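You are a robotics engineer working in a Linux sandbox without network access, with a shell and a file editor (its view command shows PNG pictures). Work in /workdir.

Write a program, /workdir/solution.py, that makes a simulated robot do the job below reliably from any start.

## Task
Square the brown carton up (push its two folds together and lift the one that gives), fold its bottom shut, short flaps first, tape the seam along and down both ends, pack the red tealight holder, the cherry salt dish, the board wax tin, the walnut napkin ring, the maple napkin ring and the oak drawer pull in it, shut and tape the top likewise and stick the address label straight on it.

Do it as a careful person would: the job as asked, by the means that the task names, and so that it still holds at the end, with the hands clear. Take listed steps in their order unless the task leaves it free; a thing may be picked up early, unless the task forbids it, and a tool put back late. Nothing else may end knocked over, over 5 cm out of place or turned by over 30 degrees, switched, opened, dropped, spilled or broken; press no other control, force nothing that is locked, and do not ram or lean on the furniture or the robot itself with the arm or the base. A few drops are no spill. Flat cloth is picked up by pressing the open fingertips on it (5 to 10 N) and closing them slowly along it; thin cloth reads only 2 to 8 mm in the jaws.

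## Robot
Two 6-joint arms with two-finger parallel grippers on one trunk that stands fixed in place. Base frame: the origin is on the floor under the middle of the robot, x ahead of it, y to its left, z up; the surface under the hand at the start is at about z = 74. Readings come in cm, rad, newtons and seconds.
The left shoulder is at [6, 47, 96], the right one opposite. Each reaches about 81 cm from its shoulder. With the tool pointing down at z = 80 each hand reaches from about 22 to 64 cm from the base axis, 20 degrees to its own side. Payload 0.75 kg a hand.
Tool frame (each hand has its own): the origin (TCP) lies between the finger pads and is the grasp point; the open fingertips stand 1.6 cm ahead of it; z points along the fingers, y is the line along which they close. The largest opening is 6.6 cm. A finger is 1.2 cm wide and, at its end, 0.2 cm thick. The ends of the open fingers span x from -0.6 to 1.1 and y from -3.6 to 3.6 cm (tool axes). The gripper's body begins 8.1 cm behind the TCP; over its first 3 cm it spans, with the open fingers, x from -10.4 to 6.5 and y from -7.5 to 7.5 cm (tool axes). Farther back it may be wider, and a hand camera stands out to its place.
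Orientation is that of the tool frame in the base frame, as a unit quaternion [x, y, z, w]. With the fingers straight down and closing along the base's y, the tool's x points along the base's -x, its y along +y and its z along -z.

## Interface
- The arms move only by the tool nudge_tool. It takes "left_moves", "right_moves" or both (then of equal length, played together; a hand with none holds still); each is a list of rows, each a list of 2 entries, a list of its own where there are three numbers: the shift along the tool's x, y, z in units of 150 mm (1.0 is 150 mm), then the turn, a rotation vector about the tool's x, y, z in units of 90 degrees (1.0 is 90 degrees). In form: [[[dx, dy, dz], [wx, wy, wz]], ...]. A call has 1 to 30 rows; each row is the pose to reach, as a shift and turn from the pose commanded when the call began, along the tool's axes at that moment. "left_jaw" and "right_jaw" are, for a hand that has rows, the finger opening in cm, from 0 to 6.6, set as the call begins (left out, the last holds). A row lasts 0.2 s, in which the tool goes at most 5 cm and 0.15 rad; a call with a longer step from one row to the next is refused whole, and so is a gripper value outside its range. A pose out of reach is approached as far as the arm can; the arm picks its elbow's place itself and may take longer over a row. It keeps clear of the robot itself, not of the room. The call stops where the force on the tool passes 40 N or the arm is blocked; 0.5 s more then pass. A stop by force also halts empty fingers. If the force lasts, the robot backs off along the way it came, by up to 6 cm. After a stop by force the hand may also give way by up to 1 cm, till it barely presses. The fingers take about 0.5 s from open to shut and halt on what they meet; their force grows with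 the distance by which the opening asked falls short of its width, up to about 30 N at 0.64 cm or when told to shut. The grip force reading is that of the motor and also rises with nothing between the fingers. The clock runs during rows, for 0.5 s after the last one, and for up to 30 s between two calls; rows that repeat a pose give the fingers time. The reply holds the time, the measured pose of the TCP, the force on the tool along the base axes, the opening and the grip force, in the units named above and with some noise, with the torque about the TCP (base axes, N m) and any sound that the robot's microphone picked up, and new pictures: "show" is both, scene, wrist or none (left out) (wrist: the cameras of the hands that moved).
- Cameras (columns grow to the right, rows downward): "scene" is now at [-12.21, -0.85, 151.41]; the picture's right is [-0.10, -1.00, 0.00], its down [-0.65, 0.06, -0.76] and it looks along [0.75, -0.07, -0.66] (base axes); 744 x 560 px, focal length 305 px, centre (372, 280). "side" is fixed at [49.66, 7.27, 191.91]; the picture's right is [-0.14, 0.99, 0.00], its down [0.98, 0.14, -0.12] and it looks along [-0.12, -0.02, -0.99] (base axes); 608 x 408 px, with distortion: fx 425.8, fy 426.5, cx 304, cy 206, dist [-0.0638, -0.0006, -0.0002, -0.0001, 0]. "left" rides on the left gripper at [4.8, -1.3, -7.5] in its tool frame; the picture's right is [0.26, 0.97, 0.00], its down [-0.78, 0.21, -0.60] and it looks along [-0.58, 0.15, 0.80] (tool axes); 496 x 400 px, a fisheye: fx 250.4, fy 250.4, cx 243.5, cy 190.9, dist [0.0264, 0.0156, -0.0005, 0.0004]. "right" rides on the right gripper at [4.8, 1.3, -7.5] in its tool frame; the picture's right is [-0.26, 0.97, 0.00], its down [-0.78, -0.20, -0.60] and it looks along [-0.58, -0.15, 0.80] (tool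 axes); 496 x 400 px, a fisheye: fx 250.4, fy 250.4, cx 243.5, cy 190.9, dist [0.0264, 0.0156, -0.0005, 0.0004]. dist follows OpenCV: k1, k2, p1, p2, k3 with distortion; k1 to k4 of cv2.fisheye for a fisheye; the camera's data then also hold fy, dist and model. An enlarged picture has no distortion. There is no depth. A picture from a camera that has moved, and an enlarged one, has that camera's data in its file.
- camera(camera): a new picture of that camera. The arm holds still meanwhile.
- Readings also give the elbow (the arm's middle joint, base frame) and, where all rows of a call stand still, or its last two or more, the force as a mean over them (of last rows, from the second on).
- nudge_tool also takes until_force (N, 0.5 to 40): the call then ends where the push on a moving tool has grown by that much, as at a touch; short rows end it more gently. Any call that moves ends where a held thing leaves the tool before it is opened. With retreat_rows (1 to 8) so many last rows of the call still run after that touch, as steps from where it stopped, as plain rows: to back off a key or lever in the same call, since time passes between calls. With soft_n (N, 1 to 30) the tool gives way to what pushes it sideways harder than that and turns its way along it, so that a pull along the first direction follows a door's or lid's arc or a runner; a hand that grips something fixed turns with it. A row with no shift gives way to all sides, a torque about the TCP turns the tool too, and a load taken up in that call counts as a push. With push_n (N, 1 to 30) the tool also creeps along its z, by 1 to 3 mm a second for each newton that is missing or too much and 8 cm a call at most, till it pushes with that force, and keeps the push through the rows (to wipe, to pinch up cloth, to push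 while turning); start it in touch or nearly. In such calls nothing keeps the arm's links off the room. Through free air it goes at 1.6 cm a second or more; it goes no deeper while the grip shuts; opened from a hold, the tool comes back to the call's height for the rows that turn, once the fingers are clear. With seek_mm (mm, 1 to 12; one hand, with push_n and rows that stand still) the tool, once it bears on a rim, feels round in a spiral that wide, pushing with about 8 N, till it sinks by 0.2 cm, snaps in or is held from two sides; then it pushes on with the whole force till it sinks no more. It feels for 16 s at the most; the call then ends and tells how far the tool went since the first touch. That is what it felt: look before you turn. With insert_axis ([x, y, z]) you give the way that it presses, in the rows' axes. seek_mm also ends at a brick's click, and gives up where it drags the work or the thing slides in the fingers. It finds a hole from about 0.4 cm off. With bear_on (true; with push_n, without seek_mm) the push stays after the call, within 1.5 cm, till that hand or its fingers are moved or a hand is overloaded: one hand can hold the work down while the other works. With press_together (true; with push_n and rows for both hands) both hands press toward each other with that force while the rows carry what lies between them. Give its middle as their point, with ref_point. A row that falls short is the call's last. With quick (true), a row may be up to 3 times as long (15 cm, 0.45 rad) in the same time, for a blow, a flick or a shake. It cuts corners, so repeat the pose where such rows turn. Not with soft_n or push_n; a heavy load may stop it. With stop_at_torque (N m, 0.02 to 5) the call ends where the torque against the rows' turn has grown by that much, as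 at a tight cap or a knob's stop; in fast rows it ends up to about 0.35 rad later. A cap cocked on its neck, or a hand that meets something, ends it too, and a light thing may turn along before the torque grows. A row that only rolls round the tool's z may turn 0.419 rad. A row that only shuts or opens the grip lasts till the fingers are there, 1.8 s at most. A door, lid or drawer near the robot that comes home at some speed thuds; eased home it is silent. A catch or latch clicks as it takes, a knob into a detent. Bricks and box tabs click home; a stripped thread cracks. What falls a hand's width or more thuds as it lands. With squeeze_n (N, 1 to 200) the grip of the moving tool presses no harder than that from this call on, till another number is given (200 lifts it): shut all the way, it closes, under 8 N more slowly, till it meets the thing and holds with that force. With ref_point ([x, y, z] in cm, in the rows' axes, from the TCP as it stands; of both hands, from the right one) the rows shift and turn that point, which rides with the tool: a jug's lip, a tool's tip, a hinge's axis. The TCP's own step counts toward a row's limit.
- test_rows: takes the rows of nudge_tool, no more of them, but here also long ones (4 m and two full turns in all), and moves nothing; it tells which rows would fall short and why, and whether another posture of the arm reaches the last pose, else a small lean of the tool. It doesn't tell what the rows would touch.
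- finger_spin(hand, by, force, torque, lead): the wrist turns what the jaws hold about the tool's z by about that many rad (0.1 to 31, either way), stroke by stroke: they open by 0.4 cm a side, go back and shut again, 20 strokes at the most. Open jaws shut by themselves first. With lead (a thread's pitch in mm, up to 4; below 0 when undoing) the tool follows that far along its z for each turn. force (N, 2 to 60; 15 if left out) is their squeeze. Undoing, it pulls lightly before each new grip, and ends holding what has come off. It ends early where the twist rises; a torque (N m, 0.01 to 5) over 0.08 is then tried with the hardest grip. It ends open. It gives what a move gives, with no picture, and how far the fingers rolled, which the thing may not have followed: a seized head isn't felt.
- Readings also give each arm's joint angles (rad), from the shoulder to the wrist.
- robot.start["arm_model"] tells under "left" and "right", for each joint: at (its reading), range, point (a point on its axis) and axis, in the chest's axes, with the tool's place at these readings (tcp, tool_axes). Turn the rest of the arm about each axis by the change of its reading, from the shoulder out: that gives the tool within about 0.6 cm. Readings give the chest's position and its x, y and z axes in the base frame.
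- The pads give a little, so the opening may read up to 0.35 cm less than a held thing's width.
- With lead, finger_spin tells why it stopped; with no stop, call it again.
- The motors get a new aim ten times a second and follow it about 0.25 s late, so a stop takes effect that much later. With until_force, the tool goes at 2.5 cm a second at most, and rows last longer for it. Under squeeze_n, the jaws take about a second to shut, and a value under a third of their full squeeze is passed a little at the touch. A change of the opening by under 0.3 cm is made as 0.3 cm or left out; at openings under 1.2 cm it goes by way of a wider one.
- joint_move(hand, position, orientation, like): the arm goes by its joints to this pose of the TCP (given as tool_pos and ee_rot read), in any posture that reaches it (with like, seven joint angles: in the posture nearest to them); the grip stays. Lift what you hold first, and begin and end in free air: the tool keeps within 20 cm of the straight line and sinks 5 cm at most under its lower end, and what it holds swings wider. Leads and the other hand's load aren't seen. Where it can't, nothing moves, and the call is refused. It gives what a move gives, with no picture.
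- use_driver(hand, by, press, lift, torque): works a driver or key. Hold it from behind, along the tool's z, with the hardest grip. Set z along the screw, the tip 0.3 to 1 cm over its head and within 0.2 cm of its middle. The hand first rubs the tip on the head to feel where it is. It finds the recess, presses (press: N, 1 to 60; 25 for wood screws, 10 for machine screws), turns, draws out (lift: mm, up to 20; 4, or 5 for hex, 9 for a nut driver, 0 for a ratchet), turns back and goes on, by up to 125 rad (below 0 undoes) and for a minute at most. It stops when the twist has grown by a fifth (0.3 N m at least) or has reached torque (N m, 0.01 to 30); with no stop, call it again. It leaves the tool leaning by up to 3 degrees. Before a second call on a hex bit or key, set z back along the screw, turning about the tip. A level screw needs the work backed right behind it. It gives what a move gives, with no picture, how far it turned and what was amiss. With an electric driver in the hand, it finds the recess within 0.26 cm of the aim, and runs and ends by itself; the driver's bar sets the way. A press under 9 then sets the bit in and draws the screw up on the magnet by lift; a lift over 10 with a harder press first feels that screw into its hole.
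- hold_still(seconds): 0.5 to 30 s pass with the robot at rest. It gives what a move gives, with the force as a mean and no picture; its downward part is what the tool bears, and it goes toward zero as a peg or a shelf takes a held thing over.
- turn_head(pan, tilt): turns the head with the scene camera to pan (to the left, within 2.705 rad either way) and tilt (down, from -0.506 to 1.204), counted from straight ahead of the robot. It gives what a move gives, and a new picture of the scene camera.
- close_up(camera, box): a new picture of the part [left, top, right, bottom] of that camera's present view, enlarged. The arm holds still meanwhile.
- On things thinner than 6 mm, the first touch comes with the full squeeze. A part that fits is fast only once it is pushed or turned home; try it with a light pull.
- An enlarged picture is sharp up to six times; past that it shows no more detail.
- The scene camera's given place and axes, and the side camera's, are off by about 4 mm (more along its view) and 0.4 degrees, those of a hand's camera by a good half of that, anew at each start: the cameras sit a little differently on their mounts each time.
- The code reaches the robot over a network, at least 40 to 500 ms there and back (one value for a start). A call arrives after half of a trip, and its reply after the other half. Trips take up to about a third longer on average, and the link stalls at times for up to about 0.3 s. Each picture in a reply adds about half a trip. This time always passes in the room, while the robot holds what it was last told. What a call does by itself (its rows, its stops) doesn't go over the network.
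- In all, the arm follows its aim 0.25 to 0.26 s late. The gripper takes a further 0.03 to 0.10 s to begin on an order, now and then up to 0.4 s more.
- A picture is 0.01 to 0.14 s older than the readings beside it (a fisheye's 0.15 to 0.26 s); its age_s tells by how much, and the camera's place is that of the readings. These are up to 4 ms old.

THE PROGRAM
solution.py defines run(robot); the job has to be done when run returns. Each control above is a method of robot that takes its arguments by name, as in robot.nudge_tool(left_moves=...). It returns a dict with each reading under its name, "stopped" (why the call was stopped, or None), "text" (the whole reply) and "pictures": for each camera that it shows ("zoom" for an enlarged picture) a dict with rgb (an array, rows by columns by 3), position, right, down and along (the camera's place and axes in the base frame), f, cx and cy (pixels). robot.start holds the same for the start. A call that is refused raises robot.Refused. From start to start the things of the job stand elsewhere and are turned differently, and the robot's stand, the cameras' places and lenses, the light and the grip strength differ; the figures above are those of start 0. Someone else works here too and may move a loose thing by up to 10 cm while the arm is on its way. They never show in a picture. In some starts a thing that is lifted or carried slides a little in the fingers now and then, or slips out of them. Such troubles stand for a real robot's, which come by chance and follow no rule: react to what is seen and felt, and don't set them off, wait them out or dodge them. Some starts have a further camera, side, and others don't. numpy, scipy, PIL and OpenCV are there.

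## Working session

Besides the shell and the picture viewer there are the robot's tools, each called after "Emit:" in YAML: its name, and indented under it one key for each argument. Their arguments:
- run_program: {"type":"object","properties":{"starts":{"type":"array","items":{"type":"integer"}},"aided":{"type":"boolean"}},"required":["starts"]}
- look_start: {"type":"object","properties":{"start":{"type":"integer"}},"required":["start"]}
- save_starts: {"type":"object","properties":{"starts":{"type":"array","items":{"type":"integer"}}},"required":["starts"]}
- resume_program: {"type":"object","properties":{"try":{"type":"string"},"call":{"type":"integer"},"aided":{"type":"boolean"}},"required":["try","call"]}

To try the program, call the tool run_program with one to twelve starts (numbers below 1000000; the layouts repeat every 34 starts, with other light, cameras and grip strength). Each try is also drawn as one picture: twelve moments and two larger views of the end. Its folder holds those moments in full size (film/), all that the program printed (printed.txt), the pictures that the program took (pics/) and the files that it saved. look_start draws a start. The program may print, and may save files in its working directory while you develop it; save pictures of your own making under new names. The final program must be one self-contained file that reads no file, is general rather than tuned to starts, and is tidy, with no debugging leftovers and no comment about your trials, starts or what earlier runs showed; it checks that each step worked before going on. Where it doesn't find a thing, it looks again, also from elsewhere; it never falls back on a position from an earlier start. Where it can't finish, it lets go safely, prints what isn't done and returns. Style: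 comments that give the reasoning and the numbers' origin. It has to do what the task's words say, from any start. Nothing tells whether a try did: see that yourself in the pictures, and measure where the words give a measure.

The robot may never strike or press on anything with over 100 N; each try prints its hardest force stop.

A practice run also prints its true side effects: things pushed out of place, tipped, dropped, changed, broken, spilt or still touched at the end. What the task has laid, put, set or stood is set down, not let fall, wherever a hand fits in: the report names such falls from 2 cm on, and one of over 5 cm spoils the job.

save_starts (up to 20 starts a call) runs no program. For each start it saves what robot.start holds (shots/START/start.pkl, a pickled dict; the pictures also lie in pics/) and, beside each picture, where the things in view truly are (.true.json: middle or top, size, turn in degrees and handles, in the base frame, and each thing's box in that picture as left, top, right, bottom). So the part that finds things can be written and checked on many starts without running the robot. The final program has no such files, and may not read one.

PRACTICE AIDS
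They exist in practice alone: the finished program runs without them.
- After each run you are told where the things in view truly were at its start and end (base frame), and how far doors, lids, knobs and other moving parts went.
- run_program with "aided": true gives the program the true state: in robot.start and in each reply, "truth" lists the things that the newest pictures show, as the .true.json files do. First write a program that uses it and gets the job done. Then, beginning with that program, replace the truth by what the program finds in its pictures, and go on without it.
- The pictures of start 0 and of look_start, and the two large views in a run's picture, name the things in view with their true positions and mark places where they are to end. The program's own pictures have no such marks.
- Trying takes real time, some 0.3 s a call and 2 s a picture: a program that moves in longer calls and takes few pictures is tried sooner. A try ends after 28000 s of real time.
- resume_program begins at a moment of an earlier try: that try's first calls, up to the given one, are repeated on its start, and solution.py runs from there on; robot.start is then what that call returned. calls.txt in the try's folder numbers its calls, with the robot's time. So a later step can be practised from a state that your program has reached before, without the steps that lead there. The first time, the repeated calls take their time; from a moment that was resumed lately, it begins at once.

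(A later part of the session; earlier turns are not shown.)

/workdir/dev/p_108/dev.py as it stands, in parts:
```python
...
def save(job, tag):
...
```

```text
truly, at the end (base frame, cm): brown carton middle [32.5, -8.1, 79.2], turned 152.0 degrees; red tealight holder middle [38.0, 3.1, 76.0], turned 149.0 degrees; cherry salt dish middle [34.7, -5.1, 75.9], turned 120.0 degrees; board wax tin middle [31.6, 5.5, 75.9], turned -115.0 degrees; walnut napkin ring middle [45.5, -1.8, 76.2], turned -165.0 degrees; maple napkin ring middle [42.4, -7.8, 76.2], turned -163.0 degrees; oak drawer pull middle [26.8, 0.3, 76.5], turned -88.0 degrees; address label middle [34.0, -4.1, 84.6], turned 62.0 degrees; label feeder middle [47.9, -50.2, 77.7], turned -125.0 degrees; red tape gun middle [41.8, -31.2, 76.9], turned -1.0 degrees; order board middle [58.0, 37.1, 74.6], turned -167.0 degrees
truly, parts that move: brown carton back bottom flap turns from 90 (shut) to 0 (open) degrees: 0 at the start, -5.8 to 90.4 on the way, 90 at the end; brown carton back wall turns from 90 (shut) to 0 (open) degrees: 178 at the start, 45 to 178 on the way, 91.1 at the end; brown carton front bottom flap turns from 90 (shut) to 0 (open) degrees: 0 at the start, -3.8 to 90.4 on the way, 90 at the end; brown carton left bottom flap turns from 90 (shut) to 0 (open) degrees: 0 at the start, 0 to 148.9 on the way, 89.7 at the end; brown carton left wall turns from 90 (shut) to 0 (open) degrees: 2 at the start, 2 to 135 on the way, 88.9 at the end; brown carton back top flap turns from 90 (shut) to 0 (open) degrees: 0 at the start, -87.3 to 90.3 on the way, 90.2 at the end; brown carton front top flap turns from 90 (shut) to 0 (open) degrees: 0 at the start, -86.9 to 90.3 on the way, 90.2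 at the end; brown carton left top flap turns from 90 (shut) to 0 (open) degrees: 0 at the start, 0 to 141.1 on the way, 90 at the end
The carton is packed, taped and labelled.

start 119: the program ran to its end; ended at 1085 s after 464 calls; force stops 0; side effects: none; picture: runs/108_start119/film.png
truly, at the start (base frame, cm): brown carton middle [43.3, 11.4, 74.2], turned -79.0 degrees; red tealight holder middle [50.3, 50.2, 76.9], turned -37.0 degrees; brown carton inside top [38.9, 10.5, 82.3], turned -79.0 degrees; cherry salt dish middle [46.7, 31.0, 76.7], turned -37.0 degrees; board wax tin middle [57.3, 44.8, 76.3], turned -37.0 degrees; walnut napkin ring middle [39.7, 36.4, 76.7], turned -37.0 degrees; maple napkin ring middle [52.0, 37.9, 76.7], turned -37.0 degrees; oak drawer pull middle [45.0, 43.3, 76.9], turned -37.0 degrees; address label middle [42.5, -42.5, 81.5], turned -108.0 degrees; brown carton back bottom flap middle [37.5, -6.1, 75.1], turned to 0.0 degrees (shut 90.0, open 0.0); brown carton front bottom flap middle [34.4, 9.6, 74.2], turned to 0.0 degrees (shut 90.0, open 0.0); order board middle [48.5, 40.6, 74.6], turned -37.0 degrees; brown carton left bottom flap middle [34.2, 12.7, 74.8], turned to 0.0 degrees (shut 90.0, open 0.0); brown carton back wall middle [46.4, -4.3, 75.1], turned to 178.0 degrees (shut 90.0, open 0.0); brown carton left wall middle [42.7, 14.4, 74.8], turned to 2.0 degrees (shut 90.0, open 0.0); red tape gun middle [41.4, -22.0, 76.9], turned -10.0 degrees
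truly, at the end (base frame, cm): brown carton middle [33.2, -5.0, 79.2], turned 158.0 degrees; red tealight holder middle [37.3, 7.1, 76.2], turned -15.0 degrees; brown carton inside top [36.3, 2.6, 74.8], turned 158.0 degrees; cherry salt dish middle [35.2, -1.4, 75.8], turned -85.0 degrees; board wax tin middle [30.8, 8.3, 75.9], turned -20.0 degrees; walnut napkin ring middle [45.4, 2.4, 76.2], turned -8.0 degrees; maple napkin ring middle [43.0, -3.7, 76.2], turned -30.0 degrees; oak drawer pull middle [26.7, 3.0, 76.5], turned -31.0 degrees; address label middle [34.6, -1.2, 84.5], turned 68.0 degrees; label feeder middle [45.6, -43.6, 77.7], turned -108.0 degrees; order board middle [48.5, 40.8, 74.6], turned -38.0 degrees; red tape gun middle [41.5, -22.1, 76.9], turned -10.0 degrees; brown carton right top flap middle [29.6, 5.4, 83.9], turned to 90.0 degrees (shut 90.0, open 0.0); brown carton back top flap middle [37.6, 6.5, 84.3], turned to 90.2 degrees (shut 90.0, open 0.0); brown carton back wall middle [39.1, 10.3, 79.2], turned to 91.2 degrees (shut 90.0, open 0.0); brown carton right wall middle [25.8, 6.9, 79.2], turned to 88.8 degrees (shut 90.0, open 0.0)
truly, parts that move: brown carton back bottom flap turns from 90 (shut) to 0 (open) degrees: 0 at the start, -5.4 to 90.5 on the way, 90 at the end; brown carton front bottom flap turns from 90 (shut) to 0 (open) degrees: 0 at the start, -4.7 to 90.4 on the way, 90 at the end; brown carton left bottom flap turns from 90 (shut) to 0 (open) degrees: 0 at the start, 0 to 152.4 on the way, 89.7 at the end; brown carton back wall turns from 90 (shut) to 0 (open) degrees: 178 at the start, 45 to 178 on the way, 91.2 at the end; brown carton left wall turns from 90 (shut) to 0 (open) degrees: 2 at the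 start, 2 to 135 on the way, 88.8 at the end; brown carton left top flap turns from 90 (shut) to 0 (open) degrees: 0 at the start, 0 to 140.8 on the way, 90 at the end; brown carton front top flap turns from 90 (shut) to 0 (open) degrees: 0 at the start, -94.6 to 90.3 on the way, 90.3 at the end; brown carton right bottom flap turns from 90 (shut) to 0 (open) degrees: -0 at the start, -0 to 157.9 on the way, 89.7 at the end
The carton is packed, taped and labelled.

start 120: the program ran to its end; ended at 1225 s after 477 calls; force stops 0; side effects: none; picture: runs/108_start120/film.png
truly, at the start (base frame, cm): brown carton middle [42.0, 1.0, 74.2], turned -90.0 degrees; red tealight holder middle [64.2, 33.6, 76.9], turned -91.0 degrees; brown carton inside top [37.5, 1.0, 82.3], turned -90.0 degrees; cherry salt dish middle [46.6, 25.0, 76.7], turned -91.0 degrees; board wax tin middle [64.0, 24.8, 76.3], turned -91.0 degrees; walnut napkin ring middle [46.8, 33.8, 76.7], turned -91.0 degrees; maple napkin ring middle [55.3, 24.9, 76.7], turned -91.0 degrees; oak drawer pull middle [55.5, 33.7, 76.9], turned -91.0 degrees; address label middle [49.7, -51.0, 81.5], turned -90.0 degrees; brown carton back bottom flap middle [32.9, -15.0, 75.1], turned to 0.0 degrees (shut 90.0, open 0.0); brown carton back wall middle [42.0, -15.0, 75.1], turned to 178.0 degrees (shut 90.0, open 0.0); brown carton front bottom flap middle [32.9, 1.0, 74.2], turned to 0.0 degrees (shut 90.0, open 0.0); brown carton left bottom flap middle [33.3, 4.0, 74.8], turned to 0.0 degrees (shut 90.0, open 0.0); brown carton left wall middle [42.0, 4.0, 74.8], turned to 2.0 degrees (shut 90.0, open 0.0); order board middle [55.4, 29.3, 74.6], turned -91.0 degrees; brown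 carton back top flap middle [51.1, -15.0, 75.1], turned to 0.0 degrees (shut 90.0, open 0.0)
truly, at the end (base frame, cm): brown carton middle [32.2, 2.2, 79.2], turned 128.0 degrees; red tealight holder middle [42.3, 10.8, 76.0], turned -140.0 degrees; brown carton inside top [38.7, 7.2, 74.8], turned 128.0 degrees; cherry salt dish middle [36.6, 4.3, 76.0], turned -98.0 degrees; board wax tin middle [36.7, 14.9, 75.9], turned 17.0 degrees; walnut napkin ring middle [46.5, 2.5, 76.2], turned -99.0 degrees; maple napkin ring middle [41.0, -1.2, 76.2], turned -132.0 degrees; oak drawer pull middle [30.2, 12.0, 76.5], turned -60.0 degrees; address label middle [49.7, -51.0, 81.5], turned -90.0 degrees; red tape gun middle [42.9, -36.7, 76.9], turned 1.0 degrees; brown carton right wall middle [31.7, 16.1, 79.2], turned to 88.7 degrees (shut 90.0, open 0.0); brown carton right top flap middle [34.3, 13.0, 84.0], turned to 88.3 degrees (shut 90.0, open 0.0); label feeder middle [53.0, -51.0, 77.7], turned -90.0 degrees; brown carton back top flap middle [42.3, 10.4, 86.7], turned to 53.4 degrees (shut 90.0, open 0.0); brown carton front top flap middle [34.8, 4.2, 86.7], turned to 53.3 degrees (shut 90.0, open 0.0); brown carton back wall middle [44.9, 12.4, 79.2], turned to 91.3 degrees (shut 90.0, open 0.0)
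truly, parts that move: brown carton back bottom flap turns from 90 (shut) to 0 (open) degrees: 0 at the start, -6.7 to 90.5 on the way, 90 at the end; brown carton back wall turns from 90 (shut) to 0 (open) degrees: 178 at the start, 45 to 178 on the way, 91.3 at the end; brown carton front bottom flap turns from 90 (shut) to 0 (open) degrees: 0 at the start, -4.7 to 90.4 on the way, 90 at the end; brown carton left bottom flap turns from 90 (shut) to 0 (open) degrees: 0 at the start, 0 to 151.7 on the way, 89.7 at the end; brown carton left wall turns from 90 (shut) to 0 (open) degrees: 2 at the start, 2 to 135 on the way, 88.7 at the end; brown carton back top flap turns from 90 (shut) to 0 (open) degrees: 0 at the start, -85.1 to 90.4 on the way, 53.4 at the end; brown carton left top flap turns from 90 (shut) to 0 (open) degrees: 0 at the start, 0 to 138.7 on the way, 88.3 at the end; brown carton front top flap turns from 90 (shut) to 0 (open) degrees: 0 at the start, -86.8 to 90.3 on the way, 53.3 at the end
Trouble with shutting and taping its top: tape is missing on the seam and the near end.
Trouble with shutting and taping its top: a hand fell short of its way.
Trouble with shutting and taping its top: the right wrist would flip near [36.  5. 89.].
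Trouble with shutting and taping its top: the right wrist would flip near [35.  5. 90.].
Not done: shutting and taping its top; putting the tape gun back; sticking the label on.

start 121: the program ran to its end; ended at 1175 s after 527 calls; force stops 0; side effects: none; picture: runs/108_start121/film.png
truly, at the start (base frame, cm): brown carton middle [46.8, 0.1, 74.2], turned -106.0 degrees; red tealight holder middle [59.8, 25.3, 76.9], turned -178.0 degrees; brown carton inside top [42.6, 1.4, 82.3], turned -106.0 degrees; cherry salt dish middle [50.4, 42.4, 76.7], turned -178.0 degrees; board wax tin middle [51.0, 25.0, 76.3], turned -178.0 degrees; walnut napkin ring middle [59.2, 42.7, 76.7], turned -178.0 degrees; maple napkin ring middle [50.7, 33.7, 76.7], turned -178.0 degrees; oak drawer pull middle [59.5, 34.0, 76.9], turned -178.0 degrees; address label middle [48.2, -55.5, 81.5], turned -80.0 degrees; brown carton front bottom flap middle [38.1, 2.7, 74.2], turned to 0.0 degrees (shut 90.0, open 0.0); brown carton left bottom flap middle [39.3, 5.5, 74.8], turned to 0.0 degrees (shut 90.0, open 0.0); brown carton back bottom flap middle [33.5, -12.6, 75.1], turned to 0.0 degrees (shut 90.0, open 0.0); brown carton left wall middle [47.7, 3.0, 74.8], turned to 2.0 degrees (shut 90.0, open 0.0); brown carton back wall middle [42.3, -15.2, 75.1], turned to 178.0 degrees (shut 90.0, open 0.0); brown carton left top flap middle [56.1, 0.5, 74.8], turned to 0.0 degrees (shut 90.0, open 0.0); brown carton front top flap middle [55.6, -2.4, 74.2], turned to 0.0 degrees (shut 90.0, open 0.0)
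truly, at the end (base frame, cm): brown carton middle [31.8, -7.3, 79.2], turned 147.0 degrees; red tealight holder middle [37.5, 3.1, 76.2], turned 149.0 degrees; brown carton inside top [36.3, -0.4, 74.8], turned 147.0 degrees; cherry salt dish middle [35.0, -4.7, 76.0], turned -179.0 degrees; board wax tin middle [32.1, 6.6, 75.9], turned 180.0 degrees; walnut napkin ring middle [45.3, -2.1, 76.2], turned -178.0 degrees; maple napkin ring middle [41.7, -7.8, 76.2], turned -160.0 degrees; oak drawer pull middle [26.9, 1.6, 76.5], turned -119.0 degrees; address label middle [33.8, -3.8, 84.5], turned 59.0 degrees; red tape gun middle [49.5, -38.1, 76.9], turned -5.0 degrees; label feeder middle [51.4, -55.0, 77.7], turned -80.0 degrees; order board middle [55.1, 33.8, 74.6], turned -178.0 degrees
truly, parts that move: brown carton front bottom flap turns from 90 (shut) to 0 (open) degrees: 0 at the start, -4.3 to 90.4 on the way, 90 at the end; brown carton left bottom flap turns from 90 (shut) to 0 (open) degrees: 0 at the start, 0 to 154.5 on the way, 89.7 at the end; brown carton back bottom flap turns from 90 (shut) to 0 (open) degrees: 0 at the start, -5.6 to 90.4 on the way, 90 at the end; brown carton left wall turns from 90 (shut) to 0 (open) degrees: 2 at the start, 2 to 135 on the way, 89.3 at the end; brown carton back wall turns from 90 (shut) to 0 (open) degrees: 178 at the start, 45 to 178 on the way, 90.7 at the end; brown carton left top flap turns from 90 (shut) to 0 (open) degrees: 0 at the start, 0 to 140.6 on the way, 90 at the end; brown carton front top flap turns from 90 (shut) to 0 (open) degrees: 0 at the start, -86.8 to 90.3 on the way, 90.3 at the end; brown carton right bottom flap turns from 90 (shut) to 0 (open) degrees: -0 at the start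, -0 to 145.9 on the way, 89.7 at the end
Trouble with shutting and taping its bottom: tape is missing on the seam and the near end.
Trouble with shutting and taping its top: the tape gun doesn't sit right in the fingers.
The carton is packed, taped and labelled.

start 122: the program ran to its end; ended at 961 s after 443 calls; force stops 0; side effects: none; picture: runs/108_start122/film.png
truly, at the start (base frame, cm): brown carton middle [45.0, -8.3, 74.2], turned -101.0 degrees; red tealight holder middle [43.9, 26.4, 76.9], turned 71.0 degrees; brown carton inside top [40.6, -7.4, 82.3], turned -101.0 degrees; cherry salt dish middle [63.2, 29.2, 76.7], turned 71.0 degrees; board wax tin middle [46.7, 34.7, 76.3], turned 71.0 degrees; walnut napkin ring middle [60.4, 20.8, 76.7], turned 71.0 degrees; maple napkin ring middle [54.9, 32.0, 76.7], turned 71.0 degrees; oak drawer pull middle [52.1, 23.6, 76.9], turned 71.0 degrees; address label middle [50.9, -58.1, 81.5], turned -119.0 degrees; brown carton left bottom flap middle [36.9, -3.7, 74.8], turned to 0.0 degrees (shut 90.0, open 0.0); brown carton front bottom flap middle [36.0, -6.6, 74.2], turned to 0.0 degrees (shut 90.0, open 0.0); brown carton left wall middle [45.5, -5.3, 74.8], turned to 2.0 degrees (shut 90.0, open 0.0); brown carton back bottom flap middle [33.0, -22.3, 75.1], turned to 0.0 degrees (shut 90.0, open 0.0); brown carton back wall middle [41.9, -24.0, 75.1], turned to 178.0 degrees (shut 90.0, open 0.0); brown carton left top flap middle [54.1, -7.0, 74.8], turned to 0.0 degrees (shut 90.0, open 0.0); brown carton front top flap middle [53.9, -10.0, 74.2], turned to 0.0 degrees (shut 90.0, open 0.0)
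truly, at the end (base frame, cm): brown carton middle [31.8, -8.4, 79.2], turned 150.0 degrees; red tealight holder middle [37.9, 3.3, 76.2], turned 64.0 degrees; brown carton inside top [36.0, -1.3, 74.8], turned 150.0 degrees; cherry salt dish middle [34.9, -5.5, 76.0], turned 73.0 degrees; board wax tin middle [31.3, 5.3, 75.9], turned 68.0 degrees; walnut napkin ring middle [45.2, -2.7, 76.2], turned 77.0 degrees; maple napkin ring middle [41.8, -8.5, 76.2], turned 75.0 degrees; oak drawer pull middle [26.6, 0.3, 76.5], turned 131.0 degrees; address label middle [33.9, -4.8, 84.5], turned 60.0 degrees; red tape gun middle [44.1, -43.2, 76.9], turned -1.0 degrees; label feeder middle [53.8, -59.7, 77.7], turned -119.0 degrees; order board middle [53.6, 27.8, 74.6], turned 71.0 degrees; brown carton front top flap middle [33.9, -4.8, 84.3], turned to 90.2 degrees (shut 90.0, open 0.0)
truly, parts that move: brown carton left bottom flap turns from 90 (shut) to 0 (open) degrees: 0 at the start, 0 to 148.6 on the way, 89.7 at the end; brown carton front bottom flap turns from 90 (shut) to 0 (open) degrees: 0 at the start, -4 to 90.5 on the way, 90 at the end; brown carton left wall turns from 90 (shut) to 0 (open) degrees: 2 at the start, 2 to 135 on the way, 89.8 at the end; brown carton back bottom flap turns from 90 (shut) to 0 (open) degrees: 0 at the start, -7.5 to 90.6 on the way, 90 at the end; brown carton back wall turns from 90 (shut) to 0 (open) degrees: 178 at the start, 45 to 178 on the way, 90.2 at the end; brown carton left top flap turns from 90 (shut) to 0 (open) degrees: 0 at the start, 0 to 141.1 on the way, 90 at the end; brown carton front top flap turns from 90 (shut) to 0 (open) degrees: 0 at the start, -86.6 to 90.3 on the way, 90.2 at the end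; brown carton back top flap turns from 90 (shut) to 0 (open) degrees: 0 at the start, -87.3 to 90.3 on the way, 90.2 at the end
The carton is packed, taped and labelled.

start 123: the program ran to its end; ended at 1065 s after 492 calls; force stops 0; side effects: none; picture: runs/108_start123/film.png
truly, at the start (base frame, cm): brown carton middle [38.0, -4.9, 74.2], turned -64.0 degrees; red tealight holder middle [66.1, 24.7, 76.9], turned -108.0 degrees; brown carton inside top [34.0, -6.9, 82.3], turned -64.0 degrees; cherry salt dish middle [46.8, 21.7, 76.7], turned -108.0 degrees; board wax tin middle [63.4, 16.3, 76.3], turned -108.0 degrees; walnut napkin ring middle [49.6, 30.1, 76.7], turned -108.0 degrees; maple napkin ring middle [55.1, 19.0, 76.7], turned -108.0 degrees; oak drawer pull middle [57.8, 27.4, 76.9], turned -108.0 degrees; address label middle [43.1, -56.5, 81.5], turned -94.0 degrees; order board middle [56.5, 23.2, 74.6], turned -108.0 degrees; brown carton left bottom flap middle [28.8, -6.1, 74.8], turned to 0.0 degrees (shut 90.0, open 0.0); brown carton front bottom flap middle [29.8, -9.0, 74.2], turned to 0.0 degrees (shut 90.0, open 0.0); brown carton left top flap middle [44.5, 1.7, 74.8], turned to 0.0 degrees (shut 90.0, open 0.0); brown carton left wall middle [36.6, -2.2, 74.8], turned to 2.0 degrees (shut 90.0, open 0.0); brown carton front top flap middle [46.2, -0.9, 74.2], turned to 0.0 degrees (shut 90.0, open 0.0); brown carton back bottom flap middle [36.9, -23.3, 75.1], turned to 0.0 degrees (shut 90.0, open 0.0)
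truly, at the end (base frame, cm): brown carton middle [31.5, -8.3, 79.2], turned 150.0 degrees; red tealight holder middle [36.9, 3.5, 76.3], turned -115.0 degrees; brown carton inside top [35.6, -1.2, 74.8], turned 150.0 degrees; cherry salt dish middle [34.6, -5.2, 76.0], turned -109.0 degrees; board wax tin middle [31.0, 5.4, 75.9], turned 41.0 degrees; walnut napkin ring middle [44.7, -2.6, 76.2], turned -103.0 degrees; maple napkin ring middle [41.4, -8.5, 76.2], turned -110.0 degrees; oak drawer pull middle [26.2, 0.4, 76.5], turned -27.0 degrees; address label middle [33.3, -5.0, 84.5], turned 64.0 degrees; red tape gun middle [42.1, -38.8, 76.9], turned 1.0 degrees; label feeder middle [46.4, -56.7, 77.7], turned -94.0 degrees
truly, parts that move: brown carton left bottom flap turns from 90 (shut) to 0 (open) degrees: 0 at the start, 0 to 148.3 on the way, 89.7 at the end; brown carton front bottom flap turns from 90 (shut) to 0 (open) degrees: 0 at the start, -2.5 to 90.6 on the way, 90 at the end; brown carton left top flap turns from 90 (shut) to 0 (open) degrees: 0 at the start, 0 to 140.8 on the way, 90 at the end; brown carton left wall turns from 90 (shut) to 0 (open) degrees: 2 at the start, 2 to 135 on the way, 89.5 at the end; brown carton front top flap turns from 90 (shut) to 0 (open) degrees: 0 at the start, -85.8 to 90.3 on the way, 90.3 at the end; brown carton back bottom flap turns from 90 (shut) to 0 (open) degrees: 0 at the start, -5 to 90.6 on the way, 90 at the end; brown carton back wall turns from 90 (shut) to 0 (open) degrees: 178 at the start, 45 to 178 on the way, 90.5 at the end; brown carton back top flap turns from 90 (shut) to 0 (open) degrees: 0 at the start, -86.9 to 90.3 on the way, 90.2 at the end
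The tape gun has left the fingers before it was laid down.
Trouble with shutting and taping its bottom: stopped in row 8 (right hand): the held thing left the tool; the commanded pose is now the measured one.
The carton is packed, taped and labelled.
```

```bash
cd /workdir
python3 - <<'EOF'
import glob, json
from PIL import Image, ImageDraw
def sheet(run, lo, out, cols=6, W=266, H=200, most=30):
    fs=[f for f in sorted(glob.glob(f'runs/{run}/pics/*_zoom.png'),key=lambda f:int(f.split('/')[-1].split('_')[0])) if int(f.split('/')[-1].split('_')[0])>=lo][:most]
    s=Image.new('RGB',(cols*W,H*((len(fs)+cols-1)//cols)))
    for i,f in enumerate(fs):
        im=Image.open(f).convert('RGB').resize((W,H),Image.LANCZOS); ImageDraw.Draw(im).text((3,3),f.split('/')[-1][:3],fill=(255,255,0)); s.paste(im,(W*(i%cols),H*(i//cols)))
    s.save(out); print(run,len(fs))
sheet('108_start120',370,'/tmp/a.png'); sheet('108_start115',165,'/tmp/b.png',most=24)
EOF
```

```text
108_start120 22
108_start115 24
```

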